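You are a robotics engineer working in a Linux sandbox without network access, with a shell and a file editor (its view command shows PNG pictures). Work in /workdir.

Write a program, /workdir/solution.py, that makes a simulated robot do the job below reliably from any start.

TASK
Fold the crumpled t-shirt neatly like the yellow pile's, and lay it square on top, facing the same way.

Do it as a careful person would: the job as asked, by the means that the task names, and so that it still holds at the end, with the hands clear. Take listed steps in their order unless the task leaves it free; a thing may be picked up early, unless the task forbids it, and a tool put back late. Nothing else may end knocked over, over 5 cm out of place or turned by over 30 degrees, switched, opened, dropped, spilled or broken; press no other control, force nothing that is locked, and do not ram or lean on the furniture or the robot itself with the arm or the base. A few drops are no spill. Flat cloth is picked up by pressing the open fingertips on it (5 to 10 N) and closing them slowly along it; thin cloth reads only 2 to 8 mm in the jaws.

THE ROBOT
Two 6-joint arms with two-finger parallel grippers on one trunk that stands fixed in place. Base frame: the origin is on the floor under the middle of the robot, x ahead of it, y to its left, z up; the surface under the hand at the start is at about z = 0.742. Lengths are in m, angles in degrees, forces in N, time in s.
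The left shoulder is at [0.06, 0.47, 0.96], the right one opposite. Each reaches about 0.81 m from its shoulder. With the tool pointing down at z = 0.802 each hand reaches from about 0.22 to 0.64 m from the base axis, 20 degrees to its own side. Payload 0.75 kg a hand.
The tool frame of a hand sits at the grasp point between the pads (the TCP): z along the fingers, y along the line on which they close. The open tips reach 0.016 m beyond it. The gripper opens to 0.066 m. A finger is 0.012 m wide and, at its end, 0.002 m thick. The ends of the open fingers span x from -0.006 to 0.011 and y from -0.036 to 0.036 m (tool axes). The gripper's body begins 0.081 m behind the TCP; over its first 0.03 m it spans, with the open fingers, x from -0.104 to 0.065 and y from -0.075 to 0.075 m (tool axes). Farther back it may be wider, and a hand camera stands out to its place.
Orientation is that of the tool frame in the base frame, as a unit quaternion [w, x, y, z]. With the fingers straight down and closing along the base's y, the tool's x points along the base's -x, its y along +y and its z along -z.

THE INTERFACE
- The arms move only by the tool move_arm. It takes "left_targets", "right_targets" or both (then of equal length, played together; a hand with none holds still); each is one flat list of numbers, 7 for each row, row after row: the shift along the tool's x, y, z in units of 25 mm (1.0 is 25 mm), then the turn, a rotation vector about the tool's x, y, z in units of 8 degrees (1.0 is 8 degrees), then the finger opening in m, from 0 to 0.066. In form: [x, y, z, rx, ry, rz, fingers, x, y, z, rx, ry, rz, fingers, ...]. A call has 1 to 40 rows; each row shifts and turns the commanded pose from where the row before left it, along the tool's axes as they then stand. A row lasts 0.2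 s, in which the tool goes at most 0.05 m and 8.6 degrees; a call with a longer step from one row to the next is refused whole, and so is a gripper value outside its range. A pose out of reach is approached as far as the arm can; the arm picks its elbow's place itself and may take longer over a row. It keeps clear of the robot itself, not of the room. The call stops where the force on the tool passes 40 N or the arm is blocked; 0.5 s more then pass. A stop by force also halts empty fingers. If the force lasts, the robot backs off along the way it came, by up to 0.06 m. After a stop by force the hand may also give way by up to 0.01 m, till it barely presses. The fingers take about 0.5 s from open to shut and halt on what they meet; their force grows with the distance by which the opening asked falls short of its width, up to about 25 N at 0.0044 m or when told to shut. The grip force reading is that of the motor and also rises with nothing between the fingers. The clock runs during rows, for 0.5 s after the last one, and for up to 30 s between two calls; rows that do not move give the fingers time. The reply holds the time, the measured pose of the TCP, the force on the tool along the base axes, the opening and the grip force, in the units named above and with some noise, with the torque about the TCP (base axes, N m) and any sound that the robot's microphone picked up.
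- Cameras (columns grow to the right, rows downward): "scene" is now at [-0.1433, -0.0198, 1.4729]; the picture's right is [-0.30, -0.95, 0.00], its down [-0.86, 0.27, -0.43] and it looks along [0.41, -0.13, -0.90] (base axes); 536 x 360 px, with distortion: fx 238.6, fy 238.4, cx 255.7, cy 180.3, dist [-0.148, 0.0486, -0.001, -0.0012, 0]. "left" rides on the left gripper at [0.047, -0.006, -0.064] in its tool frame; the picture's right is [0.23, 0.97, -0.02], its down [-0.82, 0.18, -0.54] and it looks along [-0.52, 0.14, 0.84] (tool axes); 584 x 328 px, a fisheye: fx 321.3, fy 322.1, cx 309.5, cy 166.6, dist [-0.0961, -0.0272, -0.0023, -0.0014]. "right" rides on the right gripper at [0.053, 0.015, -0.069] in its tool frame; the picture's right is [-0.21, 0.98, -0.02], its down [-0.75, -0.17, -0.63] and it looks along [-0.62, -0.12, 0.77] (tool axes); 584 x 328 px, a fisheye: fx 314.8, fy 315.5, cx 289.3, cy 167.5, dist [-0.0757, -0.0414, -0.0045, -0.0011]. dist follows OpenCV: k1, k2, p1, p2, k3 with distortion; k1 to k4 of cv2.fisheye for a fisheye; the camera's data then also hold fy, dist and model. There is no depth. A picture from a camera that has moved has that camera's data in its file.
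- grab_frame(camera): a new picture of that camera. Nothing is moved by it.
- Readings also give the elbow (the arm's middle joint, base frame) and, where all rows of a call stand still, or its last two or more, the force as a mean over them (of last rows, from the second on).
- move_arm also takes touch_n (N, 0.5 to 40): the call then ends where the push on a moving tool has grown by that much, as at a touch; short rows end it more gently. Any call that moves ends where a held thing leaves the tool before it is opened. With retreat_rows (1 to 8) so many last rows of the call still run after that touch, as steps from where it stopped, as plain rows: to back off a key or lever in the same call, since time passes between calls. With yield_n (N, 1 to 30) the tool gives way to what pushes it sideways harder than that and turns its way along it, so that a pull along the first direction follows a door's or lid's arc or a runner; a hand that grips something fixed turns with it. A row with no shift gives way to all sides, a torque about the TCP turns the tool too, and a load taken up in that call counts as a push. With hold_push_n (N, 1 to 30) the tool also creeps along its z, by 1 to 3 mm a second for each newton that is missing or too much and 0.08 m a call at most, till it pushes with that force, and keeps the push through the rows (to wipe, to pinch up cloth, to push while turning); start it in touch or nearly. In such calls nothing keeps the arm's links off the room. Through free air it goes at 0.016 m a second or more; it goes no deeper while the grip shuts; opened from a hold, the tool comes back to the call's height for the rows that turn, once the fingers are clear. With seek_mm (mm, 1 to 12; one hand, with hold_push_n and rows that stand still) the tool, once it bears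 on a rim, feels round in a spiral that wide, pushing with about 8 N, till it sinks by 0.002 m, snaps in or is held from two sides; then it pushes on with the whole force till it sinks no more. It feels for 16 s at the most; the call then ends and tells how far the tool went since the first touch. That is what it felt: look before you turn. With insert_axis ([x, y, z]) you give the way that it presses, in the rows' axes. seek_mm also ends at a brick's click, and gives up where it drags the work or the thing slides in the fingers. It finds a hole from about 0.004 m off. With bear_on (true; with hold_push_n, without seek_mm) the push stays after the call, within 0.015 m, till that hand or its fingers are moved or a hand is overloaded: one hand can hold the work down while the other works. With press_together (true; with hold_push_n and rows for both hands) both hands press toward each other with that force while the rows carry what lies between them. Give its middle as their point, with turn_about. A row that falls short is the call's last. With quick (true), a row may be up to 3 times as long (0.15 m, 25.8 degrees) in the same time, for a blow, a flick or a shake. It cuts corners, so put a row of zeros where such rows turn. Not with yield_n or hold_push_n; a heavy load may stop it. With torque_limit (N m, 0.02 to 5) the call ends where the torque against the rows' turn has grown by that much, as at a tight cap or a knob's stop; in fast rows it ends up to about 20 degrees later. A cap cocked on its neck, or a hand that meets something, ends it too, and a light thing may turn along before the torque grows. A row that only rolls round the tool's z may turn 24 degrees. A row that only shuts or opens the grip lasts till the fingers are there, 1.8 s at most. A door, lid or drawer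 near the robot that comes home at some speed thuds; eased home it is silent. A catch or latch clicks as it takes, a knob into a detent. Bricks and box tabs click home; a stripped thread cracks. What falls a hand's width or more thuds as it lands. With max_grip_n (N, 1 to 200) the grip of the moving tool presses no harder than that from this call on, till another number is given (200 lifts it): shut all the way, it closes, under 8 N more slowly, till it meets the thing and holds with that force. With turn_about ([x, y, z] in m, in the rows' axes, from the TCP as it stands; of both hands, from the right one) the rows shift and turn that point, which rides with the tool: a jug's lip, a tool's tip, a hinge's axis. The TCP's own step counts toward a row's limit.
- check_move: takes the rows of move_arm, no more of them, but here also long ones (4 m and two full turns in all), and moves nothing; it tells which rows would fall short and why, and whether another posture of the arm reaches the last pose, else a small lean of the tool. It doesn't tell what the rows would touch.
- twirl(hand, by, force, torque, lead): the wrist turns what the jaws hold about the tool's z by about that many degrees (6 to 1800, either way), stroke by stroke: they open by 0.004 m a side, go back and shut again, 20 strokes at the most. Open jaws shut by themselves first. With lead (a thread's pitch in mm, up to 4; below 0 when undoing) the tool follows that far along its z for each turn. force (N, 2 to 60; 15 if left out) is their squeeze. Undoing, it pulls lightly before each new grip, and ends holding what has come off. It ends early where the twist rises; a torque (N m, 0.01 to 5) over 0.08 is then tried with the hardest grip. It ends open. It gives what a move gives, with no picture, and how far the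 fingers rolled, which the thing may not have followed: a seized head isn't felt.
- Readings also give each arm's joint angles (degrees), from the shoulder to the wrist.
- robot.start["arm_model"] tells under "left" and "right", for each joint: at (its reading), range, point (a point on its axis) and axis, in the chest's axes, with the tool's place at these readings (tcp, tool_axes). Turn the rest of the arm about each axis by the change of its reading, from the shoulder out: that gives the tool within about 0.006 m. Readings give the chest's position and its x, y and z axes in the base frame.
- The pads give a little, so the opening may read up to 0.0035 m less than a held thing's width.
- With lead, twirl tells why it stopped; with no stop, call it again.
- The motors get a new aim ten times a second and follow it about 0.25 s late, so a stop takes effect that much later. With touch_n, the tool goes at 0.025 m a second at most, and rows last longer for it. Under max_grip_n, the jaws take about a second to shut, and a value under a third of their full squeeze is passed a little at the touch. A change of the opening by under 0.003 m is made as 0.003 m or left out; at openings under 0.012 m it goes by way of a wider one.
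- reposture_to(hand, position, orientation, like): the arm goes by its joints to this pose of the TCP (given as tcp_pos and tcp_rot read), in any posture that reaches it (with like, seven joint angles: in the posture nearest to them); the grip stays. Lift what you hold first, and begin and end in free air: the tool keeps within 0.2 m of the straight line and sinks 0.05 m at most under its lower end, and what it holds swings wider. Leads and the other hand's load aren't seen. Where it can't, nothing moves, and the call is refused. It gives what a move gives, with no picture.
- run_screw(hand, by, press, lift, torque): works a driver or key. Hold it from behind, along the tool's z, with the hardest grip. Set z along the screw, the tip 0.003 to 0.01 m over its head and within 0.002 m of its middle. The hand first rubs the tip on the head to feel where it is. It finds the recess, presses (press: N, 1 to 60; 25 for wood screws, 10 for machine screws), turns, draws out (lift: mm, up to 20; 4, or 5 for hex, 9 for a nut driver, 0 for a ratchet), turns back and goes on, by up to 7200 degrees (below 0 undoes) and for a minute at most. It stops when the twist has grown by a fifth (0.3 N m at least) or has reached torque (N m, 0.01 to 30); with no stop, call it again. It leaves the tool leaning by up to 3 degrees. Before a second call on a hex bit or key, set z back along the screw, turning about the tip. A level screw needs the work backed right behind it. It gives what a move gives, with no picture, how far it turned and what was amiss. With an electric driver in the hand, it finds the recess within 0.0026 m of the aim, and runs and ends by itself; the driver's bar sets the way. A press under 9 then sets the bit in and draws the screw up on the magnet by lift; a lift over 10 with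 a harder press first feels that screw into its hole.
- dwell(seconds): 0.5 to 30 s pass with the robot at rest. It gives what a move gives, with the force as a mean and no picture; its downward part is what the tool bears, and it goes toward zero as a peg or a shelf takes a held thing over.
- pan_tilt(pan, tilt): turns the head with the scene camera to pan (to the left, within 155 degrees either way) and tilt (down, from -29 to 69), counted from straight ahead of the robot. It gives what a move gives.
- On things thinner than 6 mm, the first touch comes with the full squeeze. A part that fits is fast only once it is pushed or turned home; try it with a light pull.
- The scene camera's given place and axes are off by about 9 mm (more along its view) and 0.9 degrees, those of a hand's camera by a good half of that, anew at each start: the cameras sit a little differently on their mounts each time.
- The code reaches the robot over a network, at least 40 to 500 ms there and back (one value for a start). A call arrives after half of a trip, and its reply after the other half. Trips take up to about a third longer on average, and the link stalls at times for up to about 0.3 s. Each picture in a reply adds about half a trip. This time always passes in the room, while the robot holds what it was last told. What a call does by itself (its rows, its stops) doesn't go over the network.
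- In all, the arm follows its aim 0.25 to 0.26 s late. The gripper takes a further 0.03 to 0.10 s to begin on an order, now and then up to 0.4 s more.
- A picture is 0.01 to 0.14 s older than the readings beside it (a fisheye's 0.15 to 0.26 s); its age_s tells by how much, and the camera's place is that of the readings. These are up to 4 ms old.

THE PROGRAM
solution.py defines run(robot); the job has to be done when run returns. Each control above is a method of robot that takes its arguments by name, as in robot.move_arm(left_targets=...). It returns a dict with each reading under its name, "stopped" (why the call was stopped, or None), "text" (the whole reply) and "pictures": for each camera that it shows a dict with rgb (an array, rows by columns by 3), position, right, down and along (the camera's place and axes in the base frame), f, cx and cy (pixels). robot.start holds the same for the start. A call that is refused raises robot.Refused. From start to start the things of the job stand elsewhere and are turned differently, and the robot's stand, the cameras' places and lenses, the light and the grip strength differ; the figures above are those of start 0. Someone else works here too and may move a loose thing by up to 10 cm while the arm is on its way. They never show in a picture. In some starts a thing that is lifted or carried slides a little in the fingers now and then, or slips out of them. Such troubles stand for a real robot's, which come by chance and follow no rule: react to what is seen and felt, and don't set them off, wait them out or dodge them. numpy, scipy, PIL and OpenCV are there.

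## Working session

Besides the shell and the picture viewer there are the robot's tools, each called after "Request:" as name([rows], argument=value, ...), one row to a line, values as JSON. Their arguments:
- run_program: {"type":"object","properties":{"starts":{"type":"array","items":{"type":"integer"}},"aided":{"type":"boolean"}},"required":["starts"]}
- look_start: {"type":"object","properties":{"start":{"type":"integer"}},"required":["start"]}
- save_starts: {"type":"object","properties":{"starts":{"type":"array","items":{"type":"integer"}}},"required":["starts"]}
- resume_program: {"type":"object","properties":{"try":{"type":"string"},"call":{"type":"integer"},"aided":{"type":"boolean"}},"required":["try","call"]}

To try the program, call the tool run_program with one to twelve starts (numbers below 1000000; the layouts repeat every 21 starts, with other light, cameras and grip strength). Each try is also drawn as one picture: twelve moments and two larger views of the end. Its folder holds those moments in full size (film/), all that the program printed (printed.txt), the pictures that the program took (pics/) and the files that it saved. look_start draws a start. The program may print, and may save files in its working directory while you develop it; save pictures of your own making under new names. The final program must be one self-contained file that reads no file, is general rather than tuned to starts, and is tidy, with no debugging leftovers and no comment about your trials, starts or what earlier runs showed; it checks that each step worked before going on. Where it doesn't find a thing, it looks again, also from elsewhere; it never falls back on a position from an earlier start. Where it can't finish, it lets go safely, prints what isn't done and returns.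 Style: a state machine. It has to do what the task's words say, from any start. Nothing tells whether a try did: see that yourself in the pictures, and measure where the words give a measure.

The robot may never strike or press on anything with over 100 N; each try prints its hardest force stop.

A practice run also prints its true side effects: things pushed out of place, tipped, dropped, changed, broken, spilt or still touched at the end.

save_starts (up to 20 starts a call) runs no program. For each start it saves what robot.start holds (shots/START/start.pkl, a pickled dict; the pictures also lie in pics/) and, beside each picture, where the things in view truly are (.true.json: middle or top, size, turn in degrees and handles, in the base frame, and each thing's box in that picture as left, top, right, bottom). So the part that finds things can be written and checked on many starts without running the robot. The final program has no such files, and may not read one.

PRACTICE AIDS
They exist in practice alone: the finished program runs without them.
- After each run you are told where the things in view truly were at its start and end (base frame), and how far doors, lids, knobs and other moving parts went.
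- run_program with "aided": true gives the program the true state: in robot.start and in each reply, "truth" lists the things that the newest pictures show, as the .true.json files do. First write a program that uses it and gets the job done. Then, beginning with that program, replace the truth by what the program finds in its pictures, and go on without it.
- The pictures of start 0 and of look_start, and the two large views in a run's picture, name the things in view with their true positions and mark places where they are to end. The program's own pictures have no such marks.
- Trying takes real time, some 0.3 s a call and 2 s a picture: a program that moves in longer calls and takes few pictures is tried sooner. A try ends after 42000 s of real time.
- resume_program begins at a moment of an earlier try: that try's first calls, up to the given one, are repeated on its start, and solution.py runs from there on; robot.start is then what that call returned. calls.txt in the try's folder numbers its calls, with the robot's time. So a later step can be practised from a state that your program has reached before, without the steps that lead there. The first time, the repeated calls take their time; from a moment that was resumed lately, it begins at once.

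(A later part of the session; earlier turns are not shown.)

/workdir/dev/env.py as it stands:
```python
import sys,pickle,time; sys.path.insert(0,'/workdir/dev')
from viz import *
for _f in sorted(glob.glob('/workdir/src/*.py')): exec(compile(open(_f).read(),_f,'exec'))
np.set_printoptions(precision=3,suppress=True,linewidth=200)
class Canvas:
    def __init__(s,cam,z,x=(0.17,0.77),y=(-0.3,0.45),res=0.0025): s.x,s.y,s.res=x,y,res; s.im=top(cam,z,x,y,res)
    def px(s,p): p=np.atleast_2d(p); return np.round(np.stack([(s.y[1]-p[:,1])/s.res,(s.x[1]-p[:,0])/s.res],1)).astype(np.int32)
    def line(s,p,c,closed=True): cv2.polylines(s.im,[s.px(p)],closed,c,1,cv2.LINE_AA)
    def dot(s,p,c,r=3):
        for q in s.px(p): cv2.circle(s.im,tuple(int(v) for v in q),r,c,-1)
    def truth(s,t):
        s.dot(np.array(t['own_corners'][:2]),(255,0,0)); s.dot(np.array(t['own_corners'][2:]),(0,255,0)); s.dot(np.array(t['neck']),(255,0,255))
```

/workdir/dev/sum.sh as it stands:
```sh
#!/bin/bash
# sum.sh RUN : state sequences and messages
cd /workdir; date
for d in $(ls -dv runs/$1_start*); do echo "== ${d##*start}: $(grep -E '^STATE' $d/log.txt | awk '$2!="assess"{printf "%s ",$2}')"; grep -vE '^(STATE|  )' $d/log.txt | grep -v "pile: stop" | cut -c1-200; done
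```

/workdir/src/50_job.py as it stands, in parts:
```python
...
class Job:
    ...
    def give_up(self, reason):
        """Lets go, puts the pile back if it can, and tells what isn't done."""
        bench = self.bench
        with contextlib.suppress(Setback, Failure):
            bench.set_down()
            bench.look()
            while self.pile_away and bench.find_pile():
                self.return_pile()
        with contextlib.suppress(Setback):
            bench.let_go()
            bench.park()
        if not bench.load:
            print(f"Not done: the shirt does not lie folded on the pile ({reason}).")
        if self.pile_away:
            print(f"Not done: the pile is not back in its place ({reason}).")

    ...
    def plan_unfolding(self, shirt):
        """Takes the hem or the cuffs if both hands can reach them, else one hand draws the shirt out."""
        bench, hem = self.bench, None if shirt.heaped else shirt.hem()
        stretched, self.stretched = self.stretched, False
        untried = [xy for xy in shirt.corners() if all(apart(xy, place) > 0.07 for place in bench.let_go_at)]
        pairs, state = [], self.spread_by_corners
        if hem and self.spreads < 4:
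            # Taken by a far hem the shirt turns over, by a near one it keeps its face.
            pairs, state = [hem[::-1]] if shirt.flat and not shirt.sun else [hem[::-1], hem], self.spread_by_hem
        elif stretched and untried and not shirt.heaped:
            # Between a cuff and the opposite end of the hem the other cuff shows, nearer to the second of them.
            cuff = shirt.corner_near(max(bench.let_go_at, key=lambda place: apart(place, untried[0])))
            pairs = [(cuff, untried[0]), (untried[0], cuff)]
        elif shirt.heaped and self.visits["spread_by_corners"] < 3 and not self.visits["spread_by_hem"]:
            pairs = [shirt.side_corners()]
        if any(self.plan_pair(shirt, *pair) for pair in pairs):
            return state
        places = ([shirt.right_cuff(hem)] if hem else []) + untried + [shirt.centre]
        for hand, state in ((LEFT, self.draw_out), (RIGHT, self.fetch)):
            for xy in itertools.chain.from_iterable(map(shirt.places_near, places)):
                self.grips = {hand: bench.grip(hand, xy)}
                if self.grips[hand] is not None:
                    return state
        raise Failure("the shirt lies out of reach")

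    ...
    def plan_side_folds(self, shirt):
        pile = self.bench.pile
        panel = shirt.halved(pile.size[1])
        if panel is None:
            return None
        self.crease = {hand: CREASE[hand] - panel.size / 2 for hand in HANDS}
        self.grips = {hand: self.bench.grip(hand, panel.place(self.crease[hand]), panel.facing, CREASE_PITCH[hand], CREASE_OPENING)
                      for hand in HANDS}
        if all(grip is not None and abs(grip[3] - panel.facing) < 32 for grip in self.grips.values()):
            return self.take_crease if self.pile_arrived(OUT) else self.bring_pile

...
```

Request:
run_program(starts=[2,107,23,44,3,8,0,6,7,9,12,15], aided=true)

```text
start 2: the program ran to its end; ended at 228 s after 115 calls; force stops 0; side effects: none; picture: runs/052_start2/film.png
truly, at the start (base frame, m): yellow souvenir t-shirt middle [0.459, -0.115, 0.768], its own corners (two of the hem, then the upper outer ends) [[0.394, -0.113, 0.741], [0.443, -0.19, 0.741], [0.479, -0.209, 0.741], [0.396, -0.045, 0.741]], the middle of its top edge [0.561, -0.11, 0.741], 20% lying open; folded yellow t-shirt middle [0.445, -0.505, 0.771], turned -88.0 degrees; folded yellow t-shirt middle [0.458, -0.496, 0.75], turned -90.0 degrees
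truly, at the end (base frame, m): yellow souvenir t-shirt middle [0.42, -0.518, 0.792], its own corners (two of the hem, then the upper outer ends) [[0.491, -0.494, 0.786], [0.503, -0.568, 0.792], [0.452, -0.498, 0.8], [0.469, -0.555, 0.782]], the middle of its top edge [0.537, -0.507, 0.783], 30% lying open; folded yellow t-shirt middle [0.446, -0.513, 0.771], turned -89.0 degrees; folded yellow t-shirt middle [0.457, -0.506, 0.75], turned -89.0 degrees

start 107: the program ran to its end; ended at 194 s after 109 calls; force stops 0; side effects: none; picture: runs/052_start107/film.png
truly, at the start (base frame, m): yellow souvenir t-shirt middle [0.459, -0.115, 0.768], its own corners (two of the hem, then the upper outer ends) [[0.394, -0.113, 0.741], [0.443, -0.19, 0.741], [0.479, -0.209, 0.741], [0.396, -0.045, 0.741]], the middle of its top edge [0.561, -0.11, 0.741], 20% lying open; folded yellow t-shirt middle [0.445, -0.505, 0.771], turned -88.0 degrees; folded yellow t-shirt middle [0.458, -0.496, 0.75], turned -90.0 degrees
truly, at the end (base frame, m): yellow souvenir t-shirt middle [0.429, -0.515, 0.793], its own corners (two of the hem, then the upper outer ends) [[0.513, -0.479, 0.783], [0.509, -0.553, 0.791], [0.464, -0.494, 0.787], [0.448, -0.535, 0.782]], the middle of its top edge [0.548, -0.501, 0.783], 31% lying open; folded yellow t-shirt middle [0.441, -0.511, 0.771], turned -89.0 degrees; folded yellow t-shirt middle [0.452, -0.506, 0.75], turned -89.0 degrees

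start 23: the program ran to its end; ended at 188 s after 109 calls; force stops 0; side effects: none; picture: runs/052_start23/film.png
truly, at the start (base frame, m): yellow souvenir t-shirt middle [0.459, -0.115, 0.768], its own corners (two of the hem, then the upper outer ends) [[0.394, -0.113, 0.741], [0.443, -0.19, 0.741], [0.479, -0.209, 0.741], [0.396, -0.045, 0.741]], the middle of its top edge [0.561, -0.11, 0.741], 20% lying open; folded yellow t-shirt middle [0.445, -0.505, 0.771], turned -88.0 degrees; folded yellow t-shirt middle [0.458, -0.496, 0.75], turned -90.0 degrees
truly, at the end (base frame, m): yellow souvenir t-shirt middle [0.416, -0.512, 0.794], its own corners (two of the hem, then the upper outer ends) [[0.49, -0.501, 0.783], [0.485, -0.518, 0.792], [0.444, -0.487, 0.79], [0.443, -0.544, 0.782]], the middle of its top edge [0.54, -0.499, 0.783], 30% lying open; folded yellow t-shirt middle [0.442, -0.508, 0.771], turned -88.0 degrees; folded yellow t-shirt middle [0.452, -0.502, 0.75], turned -88.0 degrees

start 44: the program ran to its end; ended at 260 s after 117 calls; force stops 0; side effects: none; picture: runs/052_start44/film.png
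truly, at the start (base frame, m): yellow souvenir t-shirt middle [0.459, -0.115, 0.768], its own corners (two of the hem, then the upper outer ends) [[0.394, -0.113, 0.741], [0.443, -0.19, 0.741], [0.479, -0.209, 0.741], [0.396, -0.046, 0.741]], the middle of its top edge [0.561, -0.11, 0.741], 20% lying open; folded yellow t-shirt middle [0.445, -0.505, 0.771], turned -88.0 degrees; folded yellow t-shirt middle [0.457, -0.497, 0.75], turned -90.0 degrees
truly, at the end (base frame, m): yellow souvenir t-shirt middle [0.428, -0.512, 0.791], its own corners (two of the hem, then the upper outer ends) [[0.477, -0.491, 0.786], [0.5, -0.554, 0.788], [0.473, -0.475, 0.791], [0.467, -0.538, 0.782]], the middle of its top edge [0.559, -0.502, 0.783], 33% lying open; folded yellow t-shirt middle [0.453, -0.508, 0.771], turned -89.0 degrees; folded yellow t-shirt middle [0.447, -0.501, 0.75], turned -87.0 degrees

start 3: the program ran to its end; ended at 293 s after 154 calls; force stops 0; side effects: none; picture: runs/052_start3/film.png
truly, at the start (base frame, m): yellow souvenir t-shirt middle [0.492, -0.047, 0.765], its own corners (two of the hem, then the upper outer ends) [[0.428, -0.035, 0.739], [0.464, -0.119, 0.739], [0.496, -0.144, 0.738], [0.441, 0.031, 0.738]], the middle of its top edge [0.593, -0.059, 0.739], 21% lying open
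truly, at the end (base frame, m): yellow souvenir t-shirt middle [0.469, 0.141, 0.743], its own corners (two of the hem, then the upper outer ends) [[0.304, -0.052, 0.739], [0.545, 0.097, 0.75], [0.445, 0.37, 0.764], [0.603, -0.047, 0.743]], the middle of its top edge [0.604, 0.211, 0.742], 64% lying open; folded yellow t-shirt middle [0.543, -0.426, 0.768], turned -88.0 degrees

start 8: the program ran to its end; ended at 354 s after 168 calls; force stops 0; side effects: none; picture: runs/052_start8/film.png
truly, at the start (base frame, m): yellow souvenir t-shirt middle [0.403, 0.071, 0.76], its own corners (two of the hem, then the upper outer ends) [[0.339, 0.062, 0.734], [0.4, -0.006, 0.734], [0.439, -0.019, 0.733], [0.33, 0.129, 0.733]], the middle of its top edge [0.503, 0.092, 0.734], 20% lying open; folded yellow t-shirt middle [0.424, -0.266, 0.763], turned -56.0 degrees; folded yellow t-shirt middle [0.429, -0.261, 0.742], turned -59.0 degrees
truly, at the end (base frame, m): yellow souvenir t-shirt middle [0.415, -0.274, 0.784], its own corners (two of the hem, then the upper outer ends) [[0.473, -0.194, 0.775], [0.494, -0.254, 0.78], [0.407, -0.247, 0.782], [0.467, -0.271, 0.775]], the middle of its top edge [0.506, -0.202, 0.776], 30% lying open

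start 0: the program ran to its end; ended at 198 s after 101 calls; force stops 0; side effects: none; picture: runs/052_start0/film.png
truly, at the start (base frame, m): yellow souvenir t-shirt middle [0.412, 0.068, 0.77], its own corners (two of the hem, then the upper outer ends) [[0.347, 0.073, 0.744], [0.392, -0.007, 0.744], [0.427, -0.027, 0.743], [0.352, 0.14, 0.743]], the middle of its top edge [0.514, 0.068, 0.744], 20% lying open; folded yellow t-shirt middle [0.323, -0.268, 0.773], turned -83.0 degrees; folded yellow t-shirt middle [0.335, -0.26, 0.752], turned -86.0 degrees
truly, at the end (base frame, m): yellow souvenir t-shirt middle [0.324, -0.277, 0.794], its own corners (two of the hem, then the upper outer ends) [[0.406, -0.272, 0.785], [0.39, -0.356, 0.796], [0.348, -0.265, 0.792], [0.36, -0.303, 0.785]], the middle of its top edge [0.431, -0.272, 0.785], 29% lying open; folded yellow t-shirt middle [0.335, -0.269, 0.773], turned -90.0 degrees

start 6: the program ran to its end; ended at 299 s after 143 calls; force stops 0; side effects: none; picture: runs/052_start6/film.png
truly, at the start (base frame, m): yellow souvenir t-shirt middle [0.434, -0.015, 0.775], its own corners (two of the hem, then the upper outer ends) [[0.369, -0.023, 0.749], [0.429, -0.093, 0.749], [0.468, -0.106, 0.748], [0.362, 0.044, 0.748]], the middle of its top edge [0.534, 0.004, 0.749], 21% lying open; folded yellow t-shirt middle [0.321, -0.427, 0.778], turned -109.0 degrees; folded yellow t-shirt middle [0.33, -0.426, 0.757], turned -111.0 degrees
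truly, at the end (base frame, m): yellow souvenir t-shirt middle [0.322, -0.419, 0.801], its own corners (two of the hem, then the upper outer ends) [[0.413, -0.425, 0.794], [0.385, -0.475, 0.791], [0.329, -0.445, 0.805], [0.354, -0.462, 0.79]], the middle of its top edge [0.435, -0.445, 0.791], 30% lying open; folded yellow t-shirt middle [0.334, -0.422, 0.778], turned -106.0 degrees; folded yellow t-shirt middle [0.343, -0.43, 0.757], turned -106.0 degrees

start 7: the program ran to its end; ended at 179 s after 103 calls; force stops 0; side effects: none; picture: runs/052_start7/film.png
truly, at the start (base frame, m): yellow souvenir t-shirt middle [0.469, 0.124, 0.776], its own corners (two of the hem, then the upper outer ends) [[0.408, 0.147, 0.749], [0.429, 0.057, 0.749], [0.457, 0.028, 0.749], [0.432, 0.209, 0.749]], the middle of its top edge [0.567, 0.095, 0.749], 20% lying open
truly, at the end (base frame, m): yellow souvenir t-shirt middle [0.517, -0.306, 0.801], its own corners (two of the hem, then the upper outer ends) [[0.582, -0.278, 0.791], [0.581, -0.357, 0.802], [0.542, -0.291, 0.807], [0.538, -0.329, 0.79]], the middle of its top edge [0.631, -0.279, 0.792], 30% lying open

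start 9: the program ran to its end; ended at 165 s after 91 calls; force stops 0; side effects: none; picture: runs/052_start9/film.png
truly, at the start (base frame, m): yellow souvenir t-shirt middle [0.448, -0.033, 0.768], its own corners (two of the hem, then the upper outer ends) [[0.389, -0.004, 0.742], [0.402, -0.095, 0.742], [0.427, -0.127, 0.741], [0.419, 0.056, 0.741]], the middle of its top edge [0.543, -0.071, 0.742], 20% lying open; folded yellow t-shirt middle [0.392, -0.302, 0.771], turned -80.0 degrees; folded yellow t-shirt middle [0.403, -0.293, 0.75], turned -83.0 degrees
truly, at the end (base frame, m): yellow souvenir t-shirt middle [0.367, -0.3, 0.792], its own corners (two of the hem, then the upper outer ends) [[0.44, -0.228, 0.783], [0.451, -0.307, 0.785], [0.397, -0.273, 0.794], [0.408, -0.31, 0.782]], the middle of its top edge [0.48, -0.271, 0.783], 30% lying open; folded yellow t-shirt middle [0.379, -0.296, 0.771], turned -77.0 degrees; folded yellow t-shirt middle [0.387, -0.288, 0.75], turned -77.0 degrees

start 12: the program ran to its end; ended at 196 s after 97 calls; force stops 0; side effects: none; picture: runs/052_start12/film.png
truly, at the start (base frame, m): yellow souvenir t-shirt middle [0.426, -0.182, 0.767], its own corners (two of the hem, then the upper outer ends) [[0.369, -0.15, 0.741], [0.377, -0.242, 0.741], [0.4, -0.275, 0.74], [0.402, -0.092, 0.74]], the middle of its top edge [0.518, -0.225, 0.741], 20% lying open; folded yellow t-shirt middle [0.4, -0.508, 0.771], turned -92.0 degrees; folded yellow t-shirt middle [0.412, -0.503, 0.749], turned -94.0 degrees
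truly, at the end (base frame, m): yellow souvenir t-shirt middle [0.385, -0.498, 0.792], its own corners (two of the hem, then the upper outer ends) [[0.468, -0.491, 0.783], [0.448, -0.563, 0.79], [0.409, -0.466, 0.793], [0.415, -0.514, 0.782]], the middle of its top edge [0.506, -0.509, 0.783], 30% lying open; folded yellow t-shirt middle [0.399, -0.501, 0.771], turned -93.0 degrees; folded yellow t-shirt middle [0.411, -0.499, 0.749], turned -92.0 degrees

start 15: the program ran to its end; ended at 195 s after 107 calls; force stops 0; side effects: none; picture: runs/052_start15/film.png
truly, at the start (base frame, m): yellow souvenir t-shirt middle [0.442, 0.008, 0.761], its own corners (two of the hem, then the upper outer ends) [[0.378, 0.022, 0.734], [0.412, -0.063, 0.734], [0.444, -0.089, 0.734], [0.393, 0.087, 0.734]], the middle of its top edge [0.543, -0.007, 0.734], 20% lying open; folded yellow t-shirt middle [0.329, -0.289, 0.764], turned -71.0 degrees; folded yellow t-shirt middle [0.338, -0.28, 0.743], turned -74.0 degrees
truly, at the end (base frame, m): yellow souvenir t-shirt middle [0.345, -0.289, 0.785], its own corners (two of the hem, then the upper outer ends) [[0.42, -0.242, 0.776], [0.429, -0.286, 0.776], [0.357, -0.243, 0.784], [0.398, -0.3, 0.775]], the middle of its top edge [0.459, -0.265, 0.776], 30% lying open; folded yellow t-shirt middle [0.356, -0.286, 0.764], turned -76.0 degrees
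```

```bash
cd /workdir && dev/sum.sh 052 | grep -vE "^(PUSH|HALVED|KEY)" | sed 's/np.float64//; s/array//; s/survey feel_table//; s/bring_pile/B/g; s/return_pile/R/g; s/spread_by_//g' | cut -c1-300; python3 dev/t24.py 052 | cut -c1-160; COLS=6 python3 dev/fin.py 052 >/dev/null
```

```text
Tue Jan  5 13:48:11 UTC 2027
== 0:  corners hem hem fold_in_half B B take_crease fold_onto_pile inspect smooth inspect R R inspect 
DISORDER 0.39 (([0.007, 0.005]), -2) ((0.041), [[-101, -91], [73, -97], [99, 88], [-117, 73]])
DISORDER 0.85 (([ 0.003, -0.003]), 0) ((0.03), [[-105, -113], [73, -111], [89, 92], [-118, 69]])
DISORDER 0.59 (([ 0.003, -0.003]), 0) ((0.03), [[-120, 72], [-107, -110], [79, -101], [88, 94]])
The shirt lies folded on the pile.
== 2:  corners hem hem fold_in_half recover fold_in_half B B take_crease fold_onto_pile inspect smooth inspect R R R inspect 
fold_in_half: a pinch came up empty
DISORDER 0.67 (([-0.002,  0.001]), 5) ((0.03), [[-119, -105], [90, -98], [79, 93], [-139, 66]])
DISORDER 0.71 (([-0.003, -0.003]), 6) ((0.03), [[-114, -117], [89, -102], [75, 94], [-139, 62]])
DISORDER 0.53 (([-0.003, -0.003]), 6) ((0.03), [[-151, 71], [-120, -107], [83, -84], [67, 104]])
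The shirt lies folded on the pile.
== 3:  fetch corners recover corners recover corners recover draw_out stretch corners recover draw_out stretch draw_out stretch corners draw_out stretch corners 
corners: a pinch came up empty
corners: a pinch came up empty
corners: a move fell short (out of reach)
corners: a move fell short (out of reach)
Not done: the shirt does not lie folded on the pile (dev limit corners).
== 6:  corners recover draw_out stretch corners hem hem fold_in_half B B B take_crease fold_onto_pile inspect smooth inspect R R R inspect 
corners: a move fell short (out of reach)
DISORDER 0.31 (([ 0.004, -0.   ]), -2) ((0.041), [[-103, -89], [84, -102], [96, 98], [-117, 78]])
DISORDER 0.45 (([ 0.   , -0.002]), -2) ((0.033), [[-106, -100], [84, -102], [96, 97], [-116, 79]])
DISORDER 0.23 (([ 0.   , -0.002]), -2) ((0.033), [[-114, -91], [79, -98], [93, 102], [-120, 86]])
The shirt lies folded on the pile.
== 7:  corners hem fold_in_half B B take_crease fold_onto_pile inspect smooth inspect R R R R inspect 
DISORDER 0.47 (([0.006, 0.011]), 2) ((0.037), [[-106, -79], [99, -72], [82, 105], [-124, 101]])
DISORDER 0.49 (([0.004, 0.012]), 2) ((0.032), [[-108, -93], [80, -96], [81, 105], [-124, 101]])
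DISORDER 0.3 (([0.004, 0.012]), 1) ((0.033), [[-120, 103], [-109, -88], [78, -97], [86, 104]])
The shirt lies folded on the pile.
== 8:  fetch corners recover draw_out stretch hem draw_out recover draw_out stretch corners hem hem fold_in_half B take_crease fold_onto_pile inspect smooth inspect R R R inspect 
corners: a pinch came up empty
draw_out: a pinch came up empty
DISORDER 0.45 (([ 0.008, -0.005]), 2) ((0.041), [[-103, -105], [92, -101], [94, 101], [-107, 76]])
DISORDER 0.71 (([ 0.001, -0.003]), 3) ((0.04), [[-103, -111], [91, -100], [94, 101], [-108, 76]])
DISORDER 0.47 (([ 0.002, -0.003]), 3) ((0.04), [[-109, 76], [-104, -115], [90, -97], [82, 106]])
The shirt lies folded on the pile.
== 9:  corners hem fold_in_half B B take_crease fold_onto_pile inspect smooth inspect R R inspect 
DISORDER 0.37 (([0.005, 0.004]), 2) ((0.032), [[-112, -92], [94, -100], [85, 104], [-118, 77]])
DISORDER 0.4 (([ 0.004, -0.002]), 3) ((0.033), [[-113, -102], [100, -96], [84, 102], [-119, 76]])
DISORDER 0.26 (([ 0.004, -0.003]), 3) ((0.033), [[-119, 78], [-112, -100], [99, -92], [80, 107]])
The shirt lies folded on the pile.
== 12:  corners hem fold_in_half B B take_crease fold_onto_pile inspect smooth inspect R R R inspect 
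DISORDER 0.39 (([-0.002, -0.002]), -1) ((0.038), [[-105, -83], [93, -94], [87, 101], [-113, 85]])
DISORDER 0.31 (([-0.003, -0.006]), 0) ((0.035), [[-117, -90], [93, -104], [88, 96], [-113, 84]])
DISORDER 0.22 (([-0.003, -0.005]), 1) ((0.036), [[-112, 81], [-117, -92], [92, -108], [89, 91]])
The shirt lies folded on the pile.
== 15:  corners hem hem fold_in_half B B B take_crease fold_onto_pile inspect smooth inspect R R inspect 
DISORDER 0.35 (([0.004, 0.   ]), 0) ((0.032), [[-103, -87], [96, -90], [94, 107], [-110, 87]])
DISORDER 0.35 (([ 0.002, -0.006]), 2) ((0.033), [[-106, -95], [96, -92], [94, 104], [-112, 85]])
DISORDER 0.24 (([ 0.002, -0.007]), 2) ((0.032), [[-110, 83], [-105, -96], [97, -94], [95, 101]])
The shirt lies folded on the pile.
== 23:  corners hem hem fold_in_half B B B take_crease fold_onto_pile inspect R R R inspect 
DISORDER 0.6 (([ 0.   , -0.001]), 5) ((0.038), [[-130, 67], [-120, -98], [86, -96], [76, 95]])
DISORDER 0.63 (([ 0.   , -0.001]), 5) ((0.038), [[-140, 83], [-129, -83], [78, -78], [71, 104]])
The shirt lies folded on the pile.
== 44:  corners hem fold_in_half recover fold_in_half B B take_crease fold_onto_pile inspect smooth inspect R R R R R inspect 
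fold_in_half: a pinch came up empty
DISORDER 0.43 (([ 0.002, -0.001]), 3) ((0.036), [[-125, -104], [93, -99], [90, 92], [-138, 71]])
DISORDER 0.81 (([ 0.001, -0.005]), 4) ((0.028), [[-125, -116], [95, -104], [90, 89], [-139, 70]])
DISORDER 0.66 (([ 0.001, -0.005]), 5) ((0.028), [[-146, 83], [-133, -104], [88, -90], [81, 103]])
The shirt lies folded on the pile.
== 107:  corners hem fold_in_half B B B B take_crease fold_onto_pile inspect smooth inspect R R R inspect 
DISORDER 0.49 (([-0.008,  0.002]), 3) ((0.034), [[-119, 75], [-112, -103], [95, -103], [83, 90]])
DISORDER 0.67 (([-0.007, -0.004]), 3) ((0.035), [[-122, 66], [-111, -115], [94, -108], [83, 87]])
DISORDER 0.59 (([-0.007, -0.004]), 3) ((0.034), [[-131, 78], [-120, -101], [86, -98], [75, 98]])
The shirt lies folded on the pile.Traceback (most recent call last):
  File "/workdir/dev/t24.py", line 11, in <module>
    seg=txt[txt.index(f'STATE fold_onto_pile call {h["n"]} '):]; seg=seg[seg.index('hold_push_n'):]
            ~~~~~~~~~^^^^^^^^^^^^^^^^^^^^^^^^^^^^^^^^^^^^^^^^
ValueError: substring not found
```

View /workdir/m1.png

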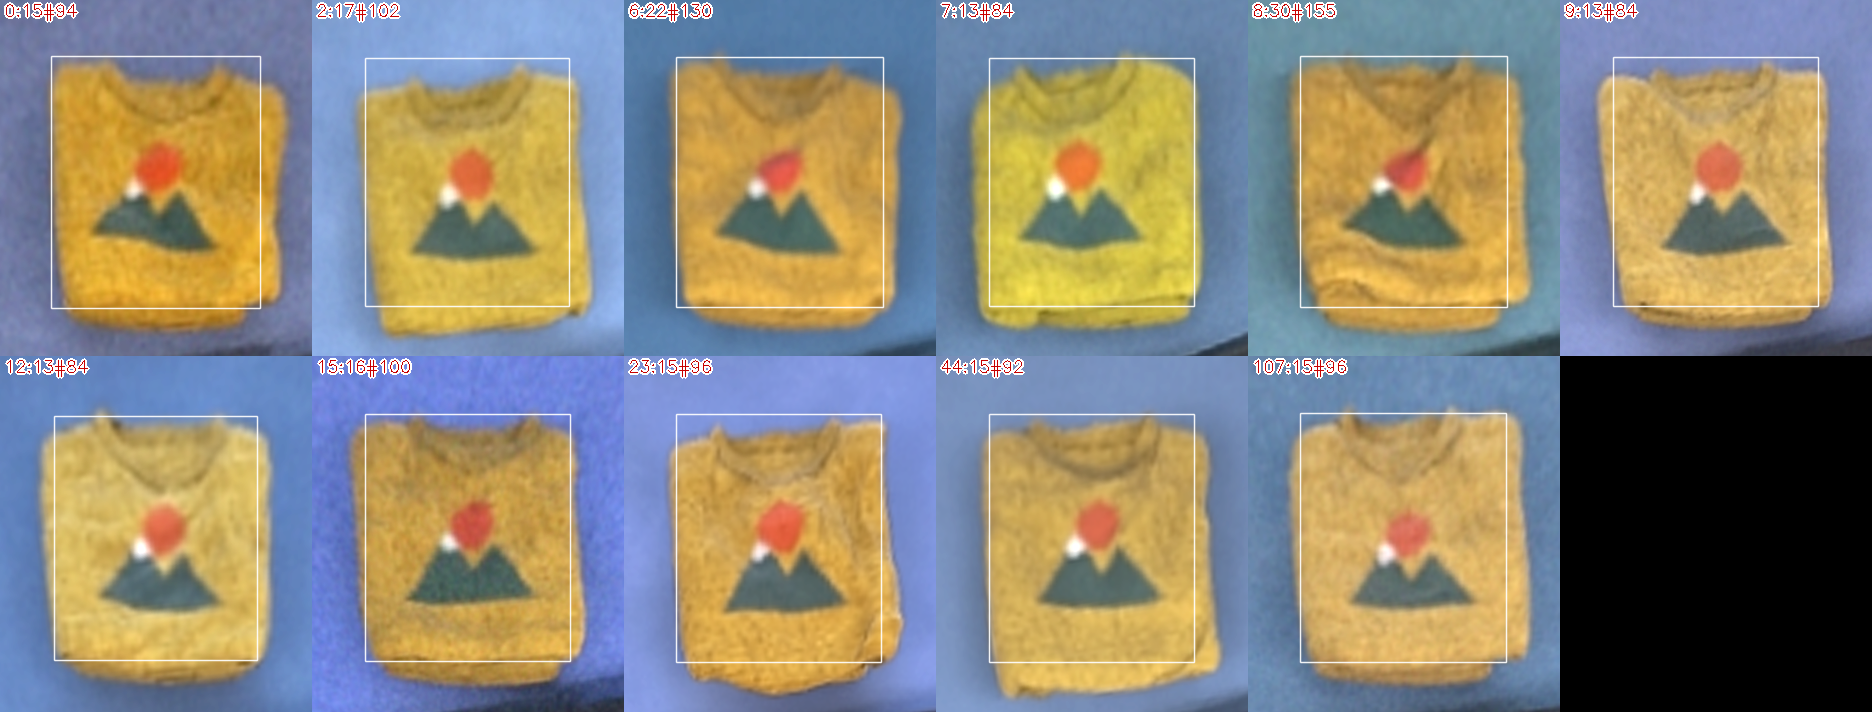

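```bash
cd /workdir; mkdir -p old/v052; cp -r src old/v052/; wc -l src/*.py; cat src/00_head.py src/10_arms.py
```

```text
   79 src/00_head.py
  185 src/10_arms.py
   72 src/20_camera.py
  259 src/30_cloth.py
   52 src/35_push.py
  242 src/40_bench.py
  358 src/50_job.py
 1247 total
"""Spread out a crumpled t-shirt, fold it and lay it square on the pile of folded ones."""
import collections
import contextlib
import itertools

import cv2
import numpy as np
from scipy import ndimage
from scipy.optimize import least_squares
from scipy.spatial.transform import Rotation

LEFT, RIGHT = HANDS = ("left", "right")
SIDE = {LEFT: 1, RIGHT: -1}
UP = np.array([0.0, 0.0, 1.0])


class Setback(Exception):
    """A step did not work: the job goes on from a fresh look at the table."""


class Lost(Setback):
    """Something is not seen: the job goes on with a look from elsewhere."""


class Failure(Exception):
    """The job can't be finished."""


def unit(v):
    return np.asarray(v, float) / (np.linalg.norm(v) + 1e-12)


def apart(a, b):
    """The distance of two places as seen from above."""
    return float(np.linalg.norm(np.subtract(a[:2], b[:2])))


def heading(v):
    return float(np.degrees(np.arctan2(v[1], v[0])))


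def direction(angle):
    return np.array([np.cos(np.radians(angle)), np.sin(np.radians(angle))])


def turn2(angle):
    c, s = direction(angle)
    return np.array([[c, -s], [s, c]])


def wrap(angle, period=360.0):
    return (angle + period / 2) % period - period / 2


def at(xy, z):
    return np.array([xy[0], xy[1], z], float)


class Frame:
    """A place on the table with a heading. Its own coordinates are: ahead, to the left."""

    def __init__(self, centre, facing):
        self.centre, self.facing = np.asarray(centre, float), float(facing)

    def place(self, points):
        return self.centre + np.asarray(points) @ turn2(self.facing).T

    def local(self, points):
        return (np.asarray(points) - self.centre) @ turn2(self.facing)

    def within(self, other, distance, angle):
        return apart(self.centre, other.centre) < distance and abs(wrap(self.facing - other.facing)) < angle


def across(left, right):
    """The frame between two places that has the first one to its left."""
    return Frame((left[:2] + right[:2]) / 2, wrap(heading(left - right) - 90))


# ---------------------------------------------------------------- arms

SHOULDER = {LEFT: np.array([0.06, 0.47, 0.96]), RIGHT: np.array([0.06, -0.47, 0.96])}
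UPPER_ARM, FOREARM, WRIST_TO_TCP, TIP = 0.3058, 0.30, 0.20, 0.016
LOWEST_UPPER_ARM = np.radians(11)
TIP_IN_TOOL = np.array([0.002, 0.0, TIP])
STAND_EDGE = 0.245      # the fingertips stay ahead of this x when low, clear of the robot's stand
MAX_PITCH = 44          # leaning farther, the hand's body would touch the table
FINGER_TAPER = 12       # leaning by this much, a finger's flank stands upright
SHUT, WIDE = 0.0, 0.066


def waypoint(xy, z, yaw, pitch, opening, roll=0.0):
    """A place of the fingertips. Yaw heads square to the closing line; they lean that way by pitch, to its left by roll."""
    return np.array([xy[0], xy[1], z, yaw, pitch, opening, roll], float)


def changed(point, xy=None, z=None, yaw=None, pitch=None, opening=None, roll=None):
    old = (point[:2], *point[2:])
    return waypoint(*(o if n is None else n for o, n in zip(old, (xy, z, yaw, pitch, opening, roll))))


def bearing(hand, xy):
    return heading(np.asarray(xy[:2]) - SHOULDER[hand][:2])


def leaning(toward, angles):
    axis = at(direction(toward - 90), 0)
    return Rotation.from_rotvec(np.multiply.outer(np.radians(angles), axis)).as_matrix()


def tool_axes(yaw, pitch):
    c, s = direction(yaw)
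    return leaning(yaw, pitch) @ np.array([[-c, -s, 0], [-s, c, 0], [0, 0, -1]])


def spare_reach(hand, tip, rot):
    wrist = tip - (WRIST_TO_TCP + TIP) * rot[..., 2] - SHOULDER[hand]
    out, up = np.hypot(wrist[..., 0], wrist[..., 1]), wrist[..., 2]
    rise = np.maximum(np.arctan2(up, out), LOWEST_UPPER_ARM)
    beyond_elbow = np.hypot(out - UPPER_ARM * np.cos(rise), up - UPPER_ARM * np.sin(rise))
    return FOREARM - beyond_elbow - 0.014


def tool_pose(hand, point):
    """TCP place and axes for a waypoint; the hand leans outward as far as its reach calls for."""
    tip, (yaw, pitch, _, roll) = point[:3], point[3:]
    rot = leaning(yaw + 90, roll) @ tool_axes(yaw, pitch)
    if spare_reach(hand, tip, rot) < 0:
        out, angles = bearing(hand, tip), np.arange(0.0, 130.0, 2.0)
        spare = spare_reach(hand, tip, leaning(out, angles) @ rot)
        best = int(spare.argmax()) + 1
        rot = leaning(out, np.interp(0, np.maximum.accumulate(spare[:best]), angles[:best])) @ rot
        tip = tip + at(1.3 * min(spare.max(), 0) * direction(out), 0)
    return tip - rot @ TIP_IN_TOOL, rot


def stance(hand, tip, yaw=None, pitch=0.0):
    """The yaw and pitch nearest to those wished that set both fingertips down at a place, or None."""
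    out = bearing(hand, tip)
    wish = out if yaw is None else yaw
    if tip[0] < STAND_EDGE:
        return None
    options = []
    pitches = np.arange(-MAX_PITCH, MAX_PITCH + 1.0, 2.0)
    for y in wish + np.arange(-90.0, 91.0, 5.0):
        fits = pitches[spare_reach(hand, tip, tool_axes(y, pitches)) >= 0]
        clears_stand = tip[0] - 0.075 * abs(direction(y)[1]) > STAND_EDGE - 0.04
        if len(fits) and clears_stand and abs(y - out) < 160:
            p = fits[np.abs(fits - pitch).argmin()]
            options.append(((y - wish) ** 2 + 3 * (p - pitch) ** 2, y, p))
    return min(options)[1:] if options else None


class Arms:
    """Moves the hands along waypoints given in the base frame."""

    def __init__(self, robot):
        self.robot, self.reading = robot, robot.start
        self.offset = {hand: np.zeros(2) for hand in HANDS}
        self.sent = {hand: self.read_pose(hand) for hand in HANDS}
        self.goal = {}
        for hand in HANDS:
            tip = self.tip(hand)
            self.goal[hand] = waypoint(tip, tip[2], heading(self.sent[hand][1][:, 1]) - 90, 0, min(self.width(hand), WIDE))

    def read_pose(self, hand):
        w, x, y, z = self.reading[hand + "_tcp_rot"]
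        return np.array(self.reading[hand + "_tcp_pos"]), Rotation.from_quat([x, y, z, w]).as_matrix()

    def tip(self, hand):
        pos, rot = self.read_pose(hand)
        return pos + rot @ TIP_IN_TOOL + at(self.offset[hand], 0)

    def width(self, hand):
        return self.reading[hand + "_gripper_width"]

    def thickness(self, hand):
        """How thick the cloth in the jaws would be without their squeeze."""
        return self.width(hand) + 0.00004 * self.reading[hand + "_grasp_force"]

    def force(self, hand):
        return np.array(self.reading[hand + "_ft_force"])

    def holds(self, hand):
        return self.goal[hand][5] == SHUT and 0.0007 < self.width(hand) < 0.03

    def move(self, paths, speed=0.22, smooth=False, **options):
        """Plays the hands' paths together. Returns whether they were followed to the end."""
        spin = 22.0 if options.get("quick") else 7.5
        paths = {hand: np.array([self.goal[hand], *path]) for hand, path in paths.items()}
        count = len(next(iter(paths.values())))
        pieces = [slice(0, count)] if smooth else [slice(i, i + 2) for i in range(count - 1)]
        steps = []
        for piece in pieces:
            steps += self.sampled({hand: path[piece] for hand, path in paths.items()}, 0.2 * speed, spin)
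        return self.play(steps, **options)

    @staticmethod
    def sampled(paths, stride, spin):
        """One waypoint a row for each hand, evenly paced."""
        def along(path, t):
            i = min(int(t), len(path) - 2)
            return changed(path[i] + (t - i) * (path[i + 1] - path[i]), opening=path[i + 1][5])

        last = len(next(iter(paths.values()))) - 1
        fine = np.linspace(0, last, max(4 * last, 24) + 1)
        cost = np.full(len(fine) - 1, 1e-6)
        for hand, path in paths.items():
            places, axes = zip(*(tool_pose(hand, along(path, t)) for t in fine))
            rots = Rotation.from_matrix(np.array(axes))
            cost = np.maximum(cost, np.linalg.norm(np.diff(places, axis=0), axis=1) / stride)
            cost = np.maximum(cost, np.degrees((rots[:-1].inv() * rots[1:]).magnitude()) / spin)
        total = np.r_[0, np.cumsum(cost)]
        times = np.interp(np.linspace(0, total[-1], int(np.ceil(total[-1])) + 1)[1:], total, fine)
        return [{hand: along(path, t) for hand, path in paths.items()} for t in times]

    def play(self, steps, **options):
        """Sends one row for each step, or more where a step is too long for one."""
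        scale = 3 if options.get("quick") else 1
        hands = list(steps[0])
        rows = {hand: [] for hand in hands}
        for step in steps:
            moves = {}
            for hand in hands:
                pos, rot = tool_pose(hand, step[hand])
                moves[hand] = (pos - at(self.offset[hand], 0) - self.sent[hand][0],
                               Rotation.from_matrix(self.sent[hand][1].T @ rot).as_rotvec(degrees=True))
            parts = int(max(max(np.linalg.norm(s) / 0.049, np.linalg.norm(t) / 8.4) for s, t in moves.values()) / scale) + 1
            for hand, (shift, turn) in moves.items():
                for _ in range(parts):
                    pos, rot = self.sent[hand]
                    rows[hand].append([*(rot.T @ shift / parts / 0.025), *(turn / parts / 8), step[hand][5]])
                    self.sent[hand] = pos + shift / parts, rot @ Rotation.from_rotvec(turn / parts, degrees=True).as_matrix()
                self.goal[hand] = step[hand]
        for first in range(0, len(rows[hands[0]]), 40):
            targets = {hand + "_targets": np.ravel(rows[hand][first:first + 40]).tolist() for hand in hands}
            self.send(hands, self.robot.move_arm, **targets, **options)
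            if self.reading["stopped"] or any(f"{hand} hand out of reach" in self.reading["text"] for hand in hands):
                self.resume_from_readings(hands)
                return False
        return True

    def reposture(self, hand, point):
        """Takes a hand to a waypoint by its joints, into a posture like the one it started in."""
        pos, rot = tool_pose(hand, point)
        self.send([hand], self.robot.reposture_to, hand=hand, position=pos.tolist(),
                  orientation=np.roll(Rotation.from_matrix(rot).as_quat(), 1).tolist(),
                  like=[float(angle) for angle in self.robot.start[hand + "_joint angles"]])
        self.goal[hand], self.sent[hand] = point, (pos, rot)

    def send(self, hands, control, **arguments):
        try:
            self.reading = control(**arguments)
        except self.robot.Refused as refusal:
            self.resume_from_readings(hands)
            raise Setback(f"a move was refused ({refusal})") from None

    def resume_from_readings(self, hands):
        for hand in hands:
            self.sent[hand] = self.read_pose(hand)
            tip = self.tip(hand)
            self.goal[hand] = changed(self.goal[hand], xy=tip, z=tip[2])
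```

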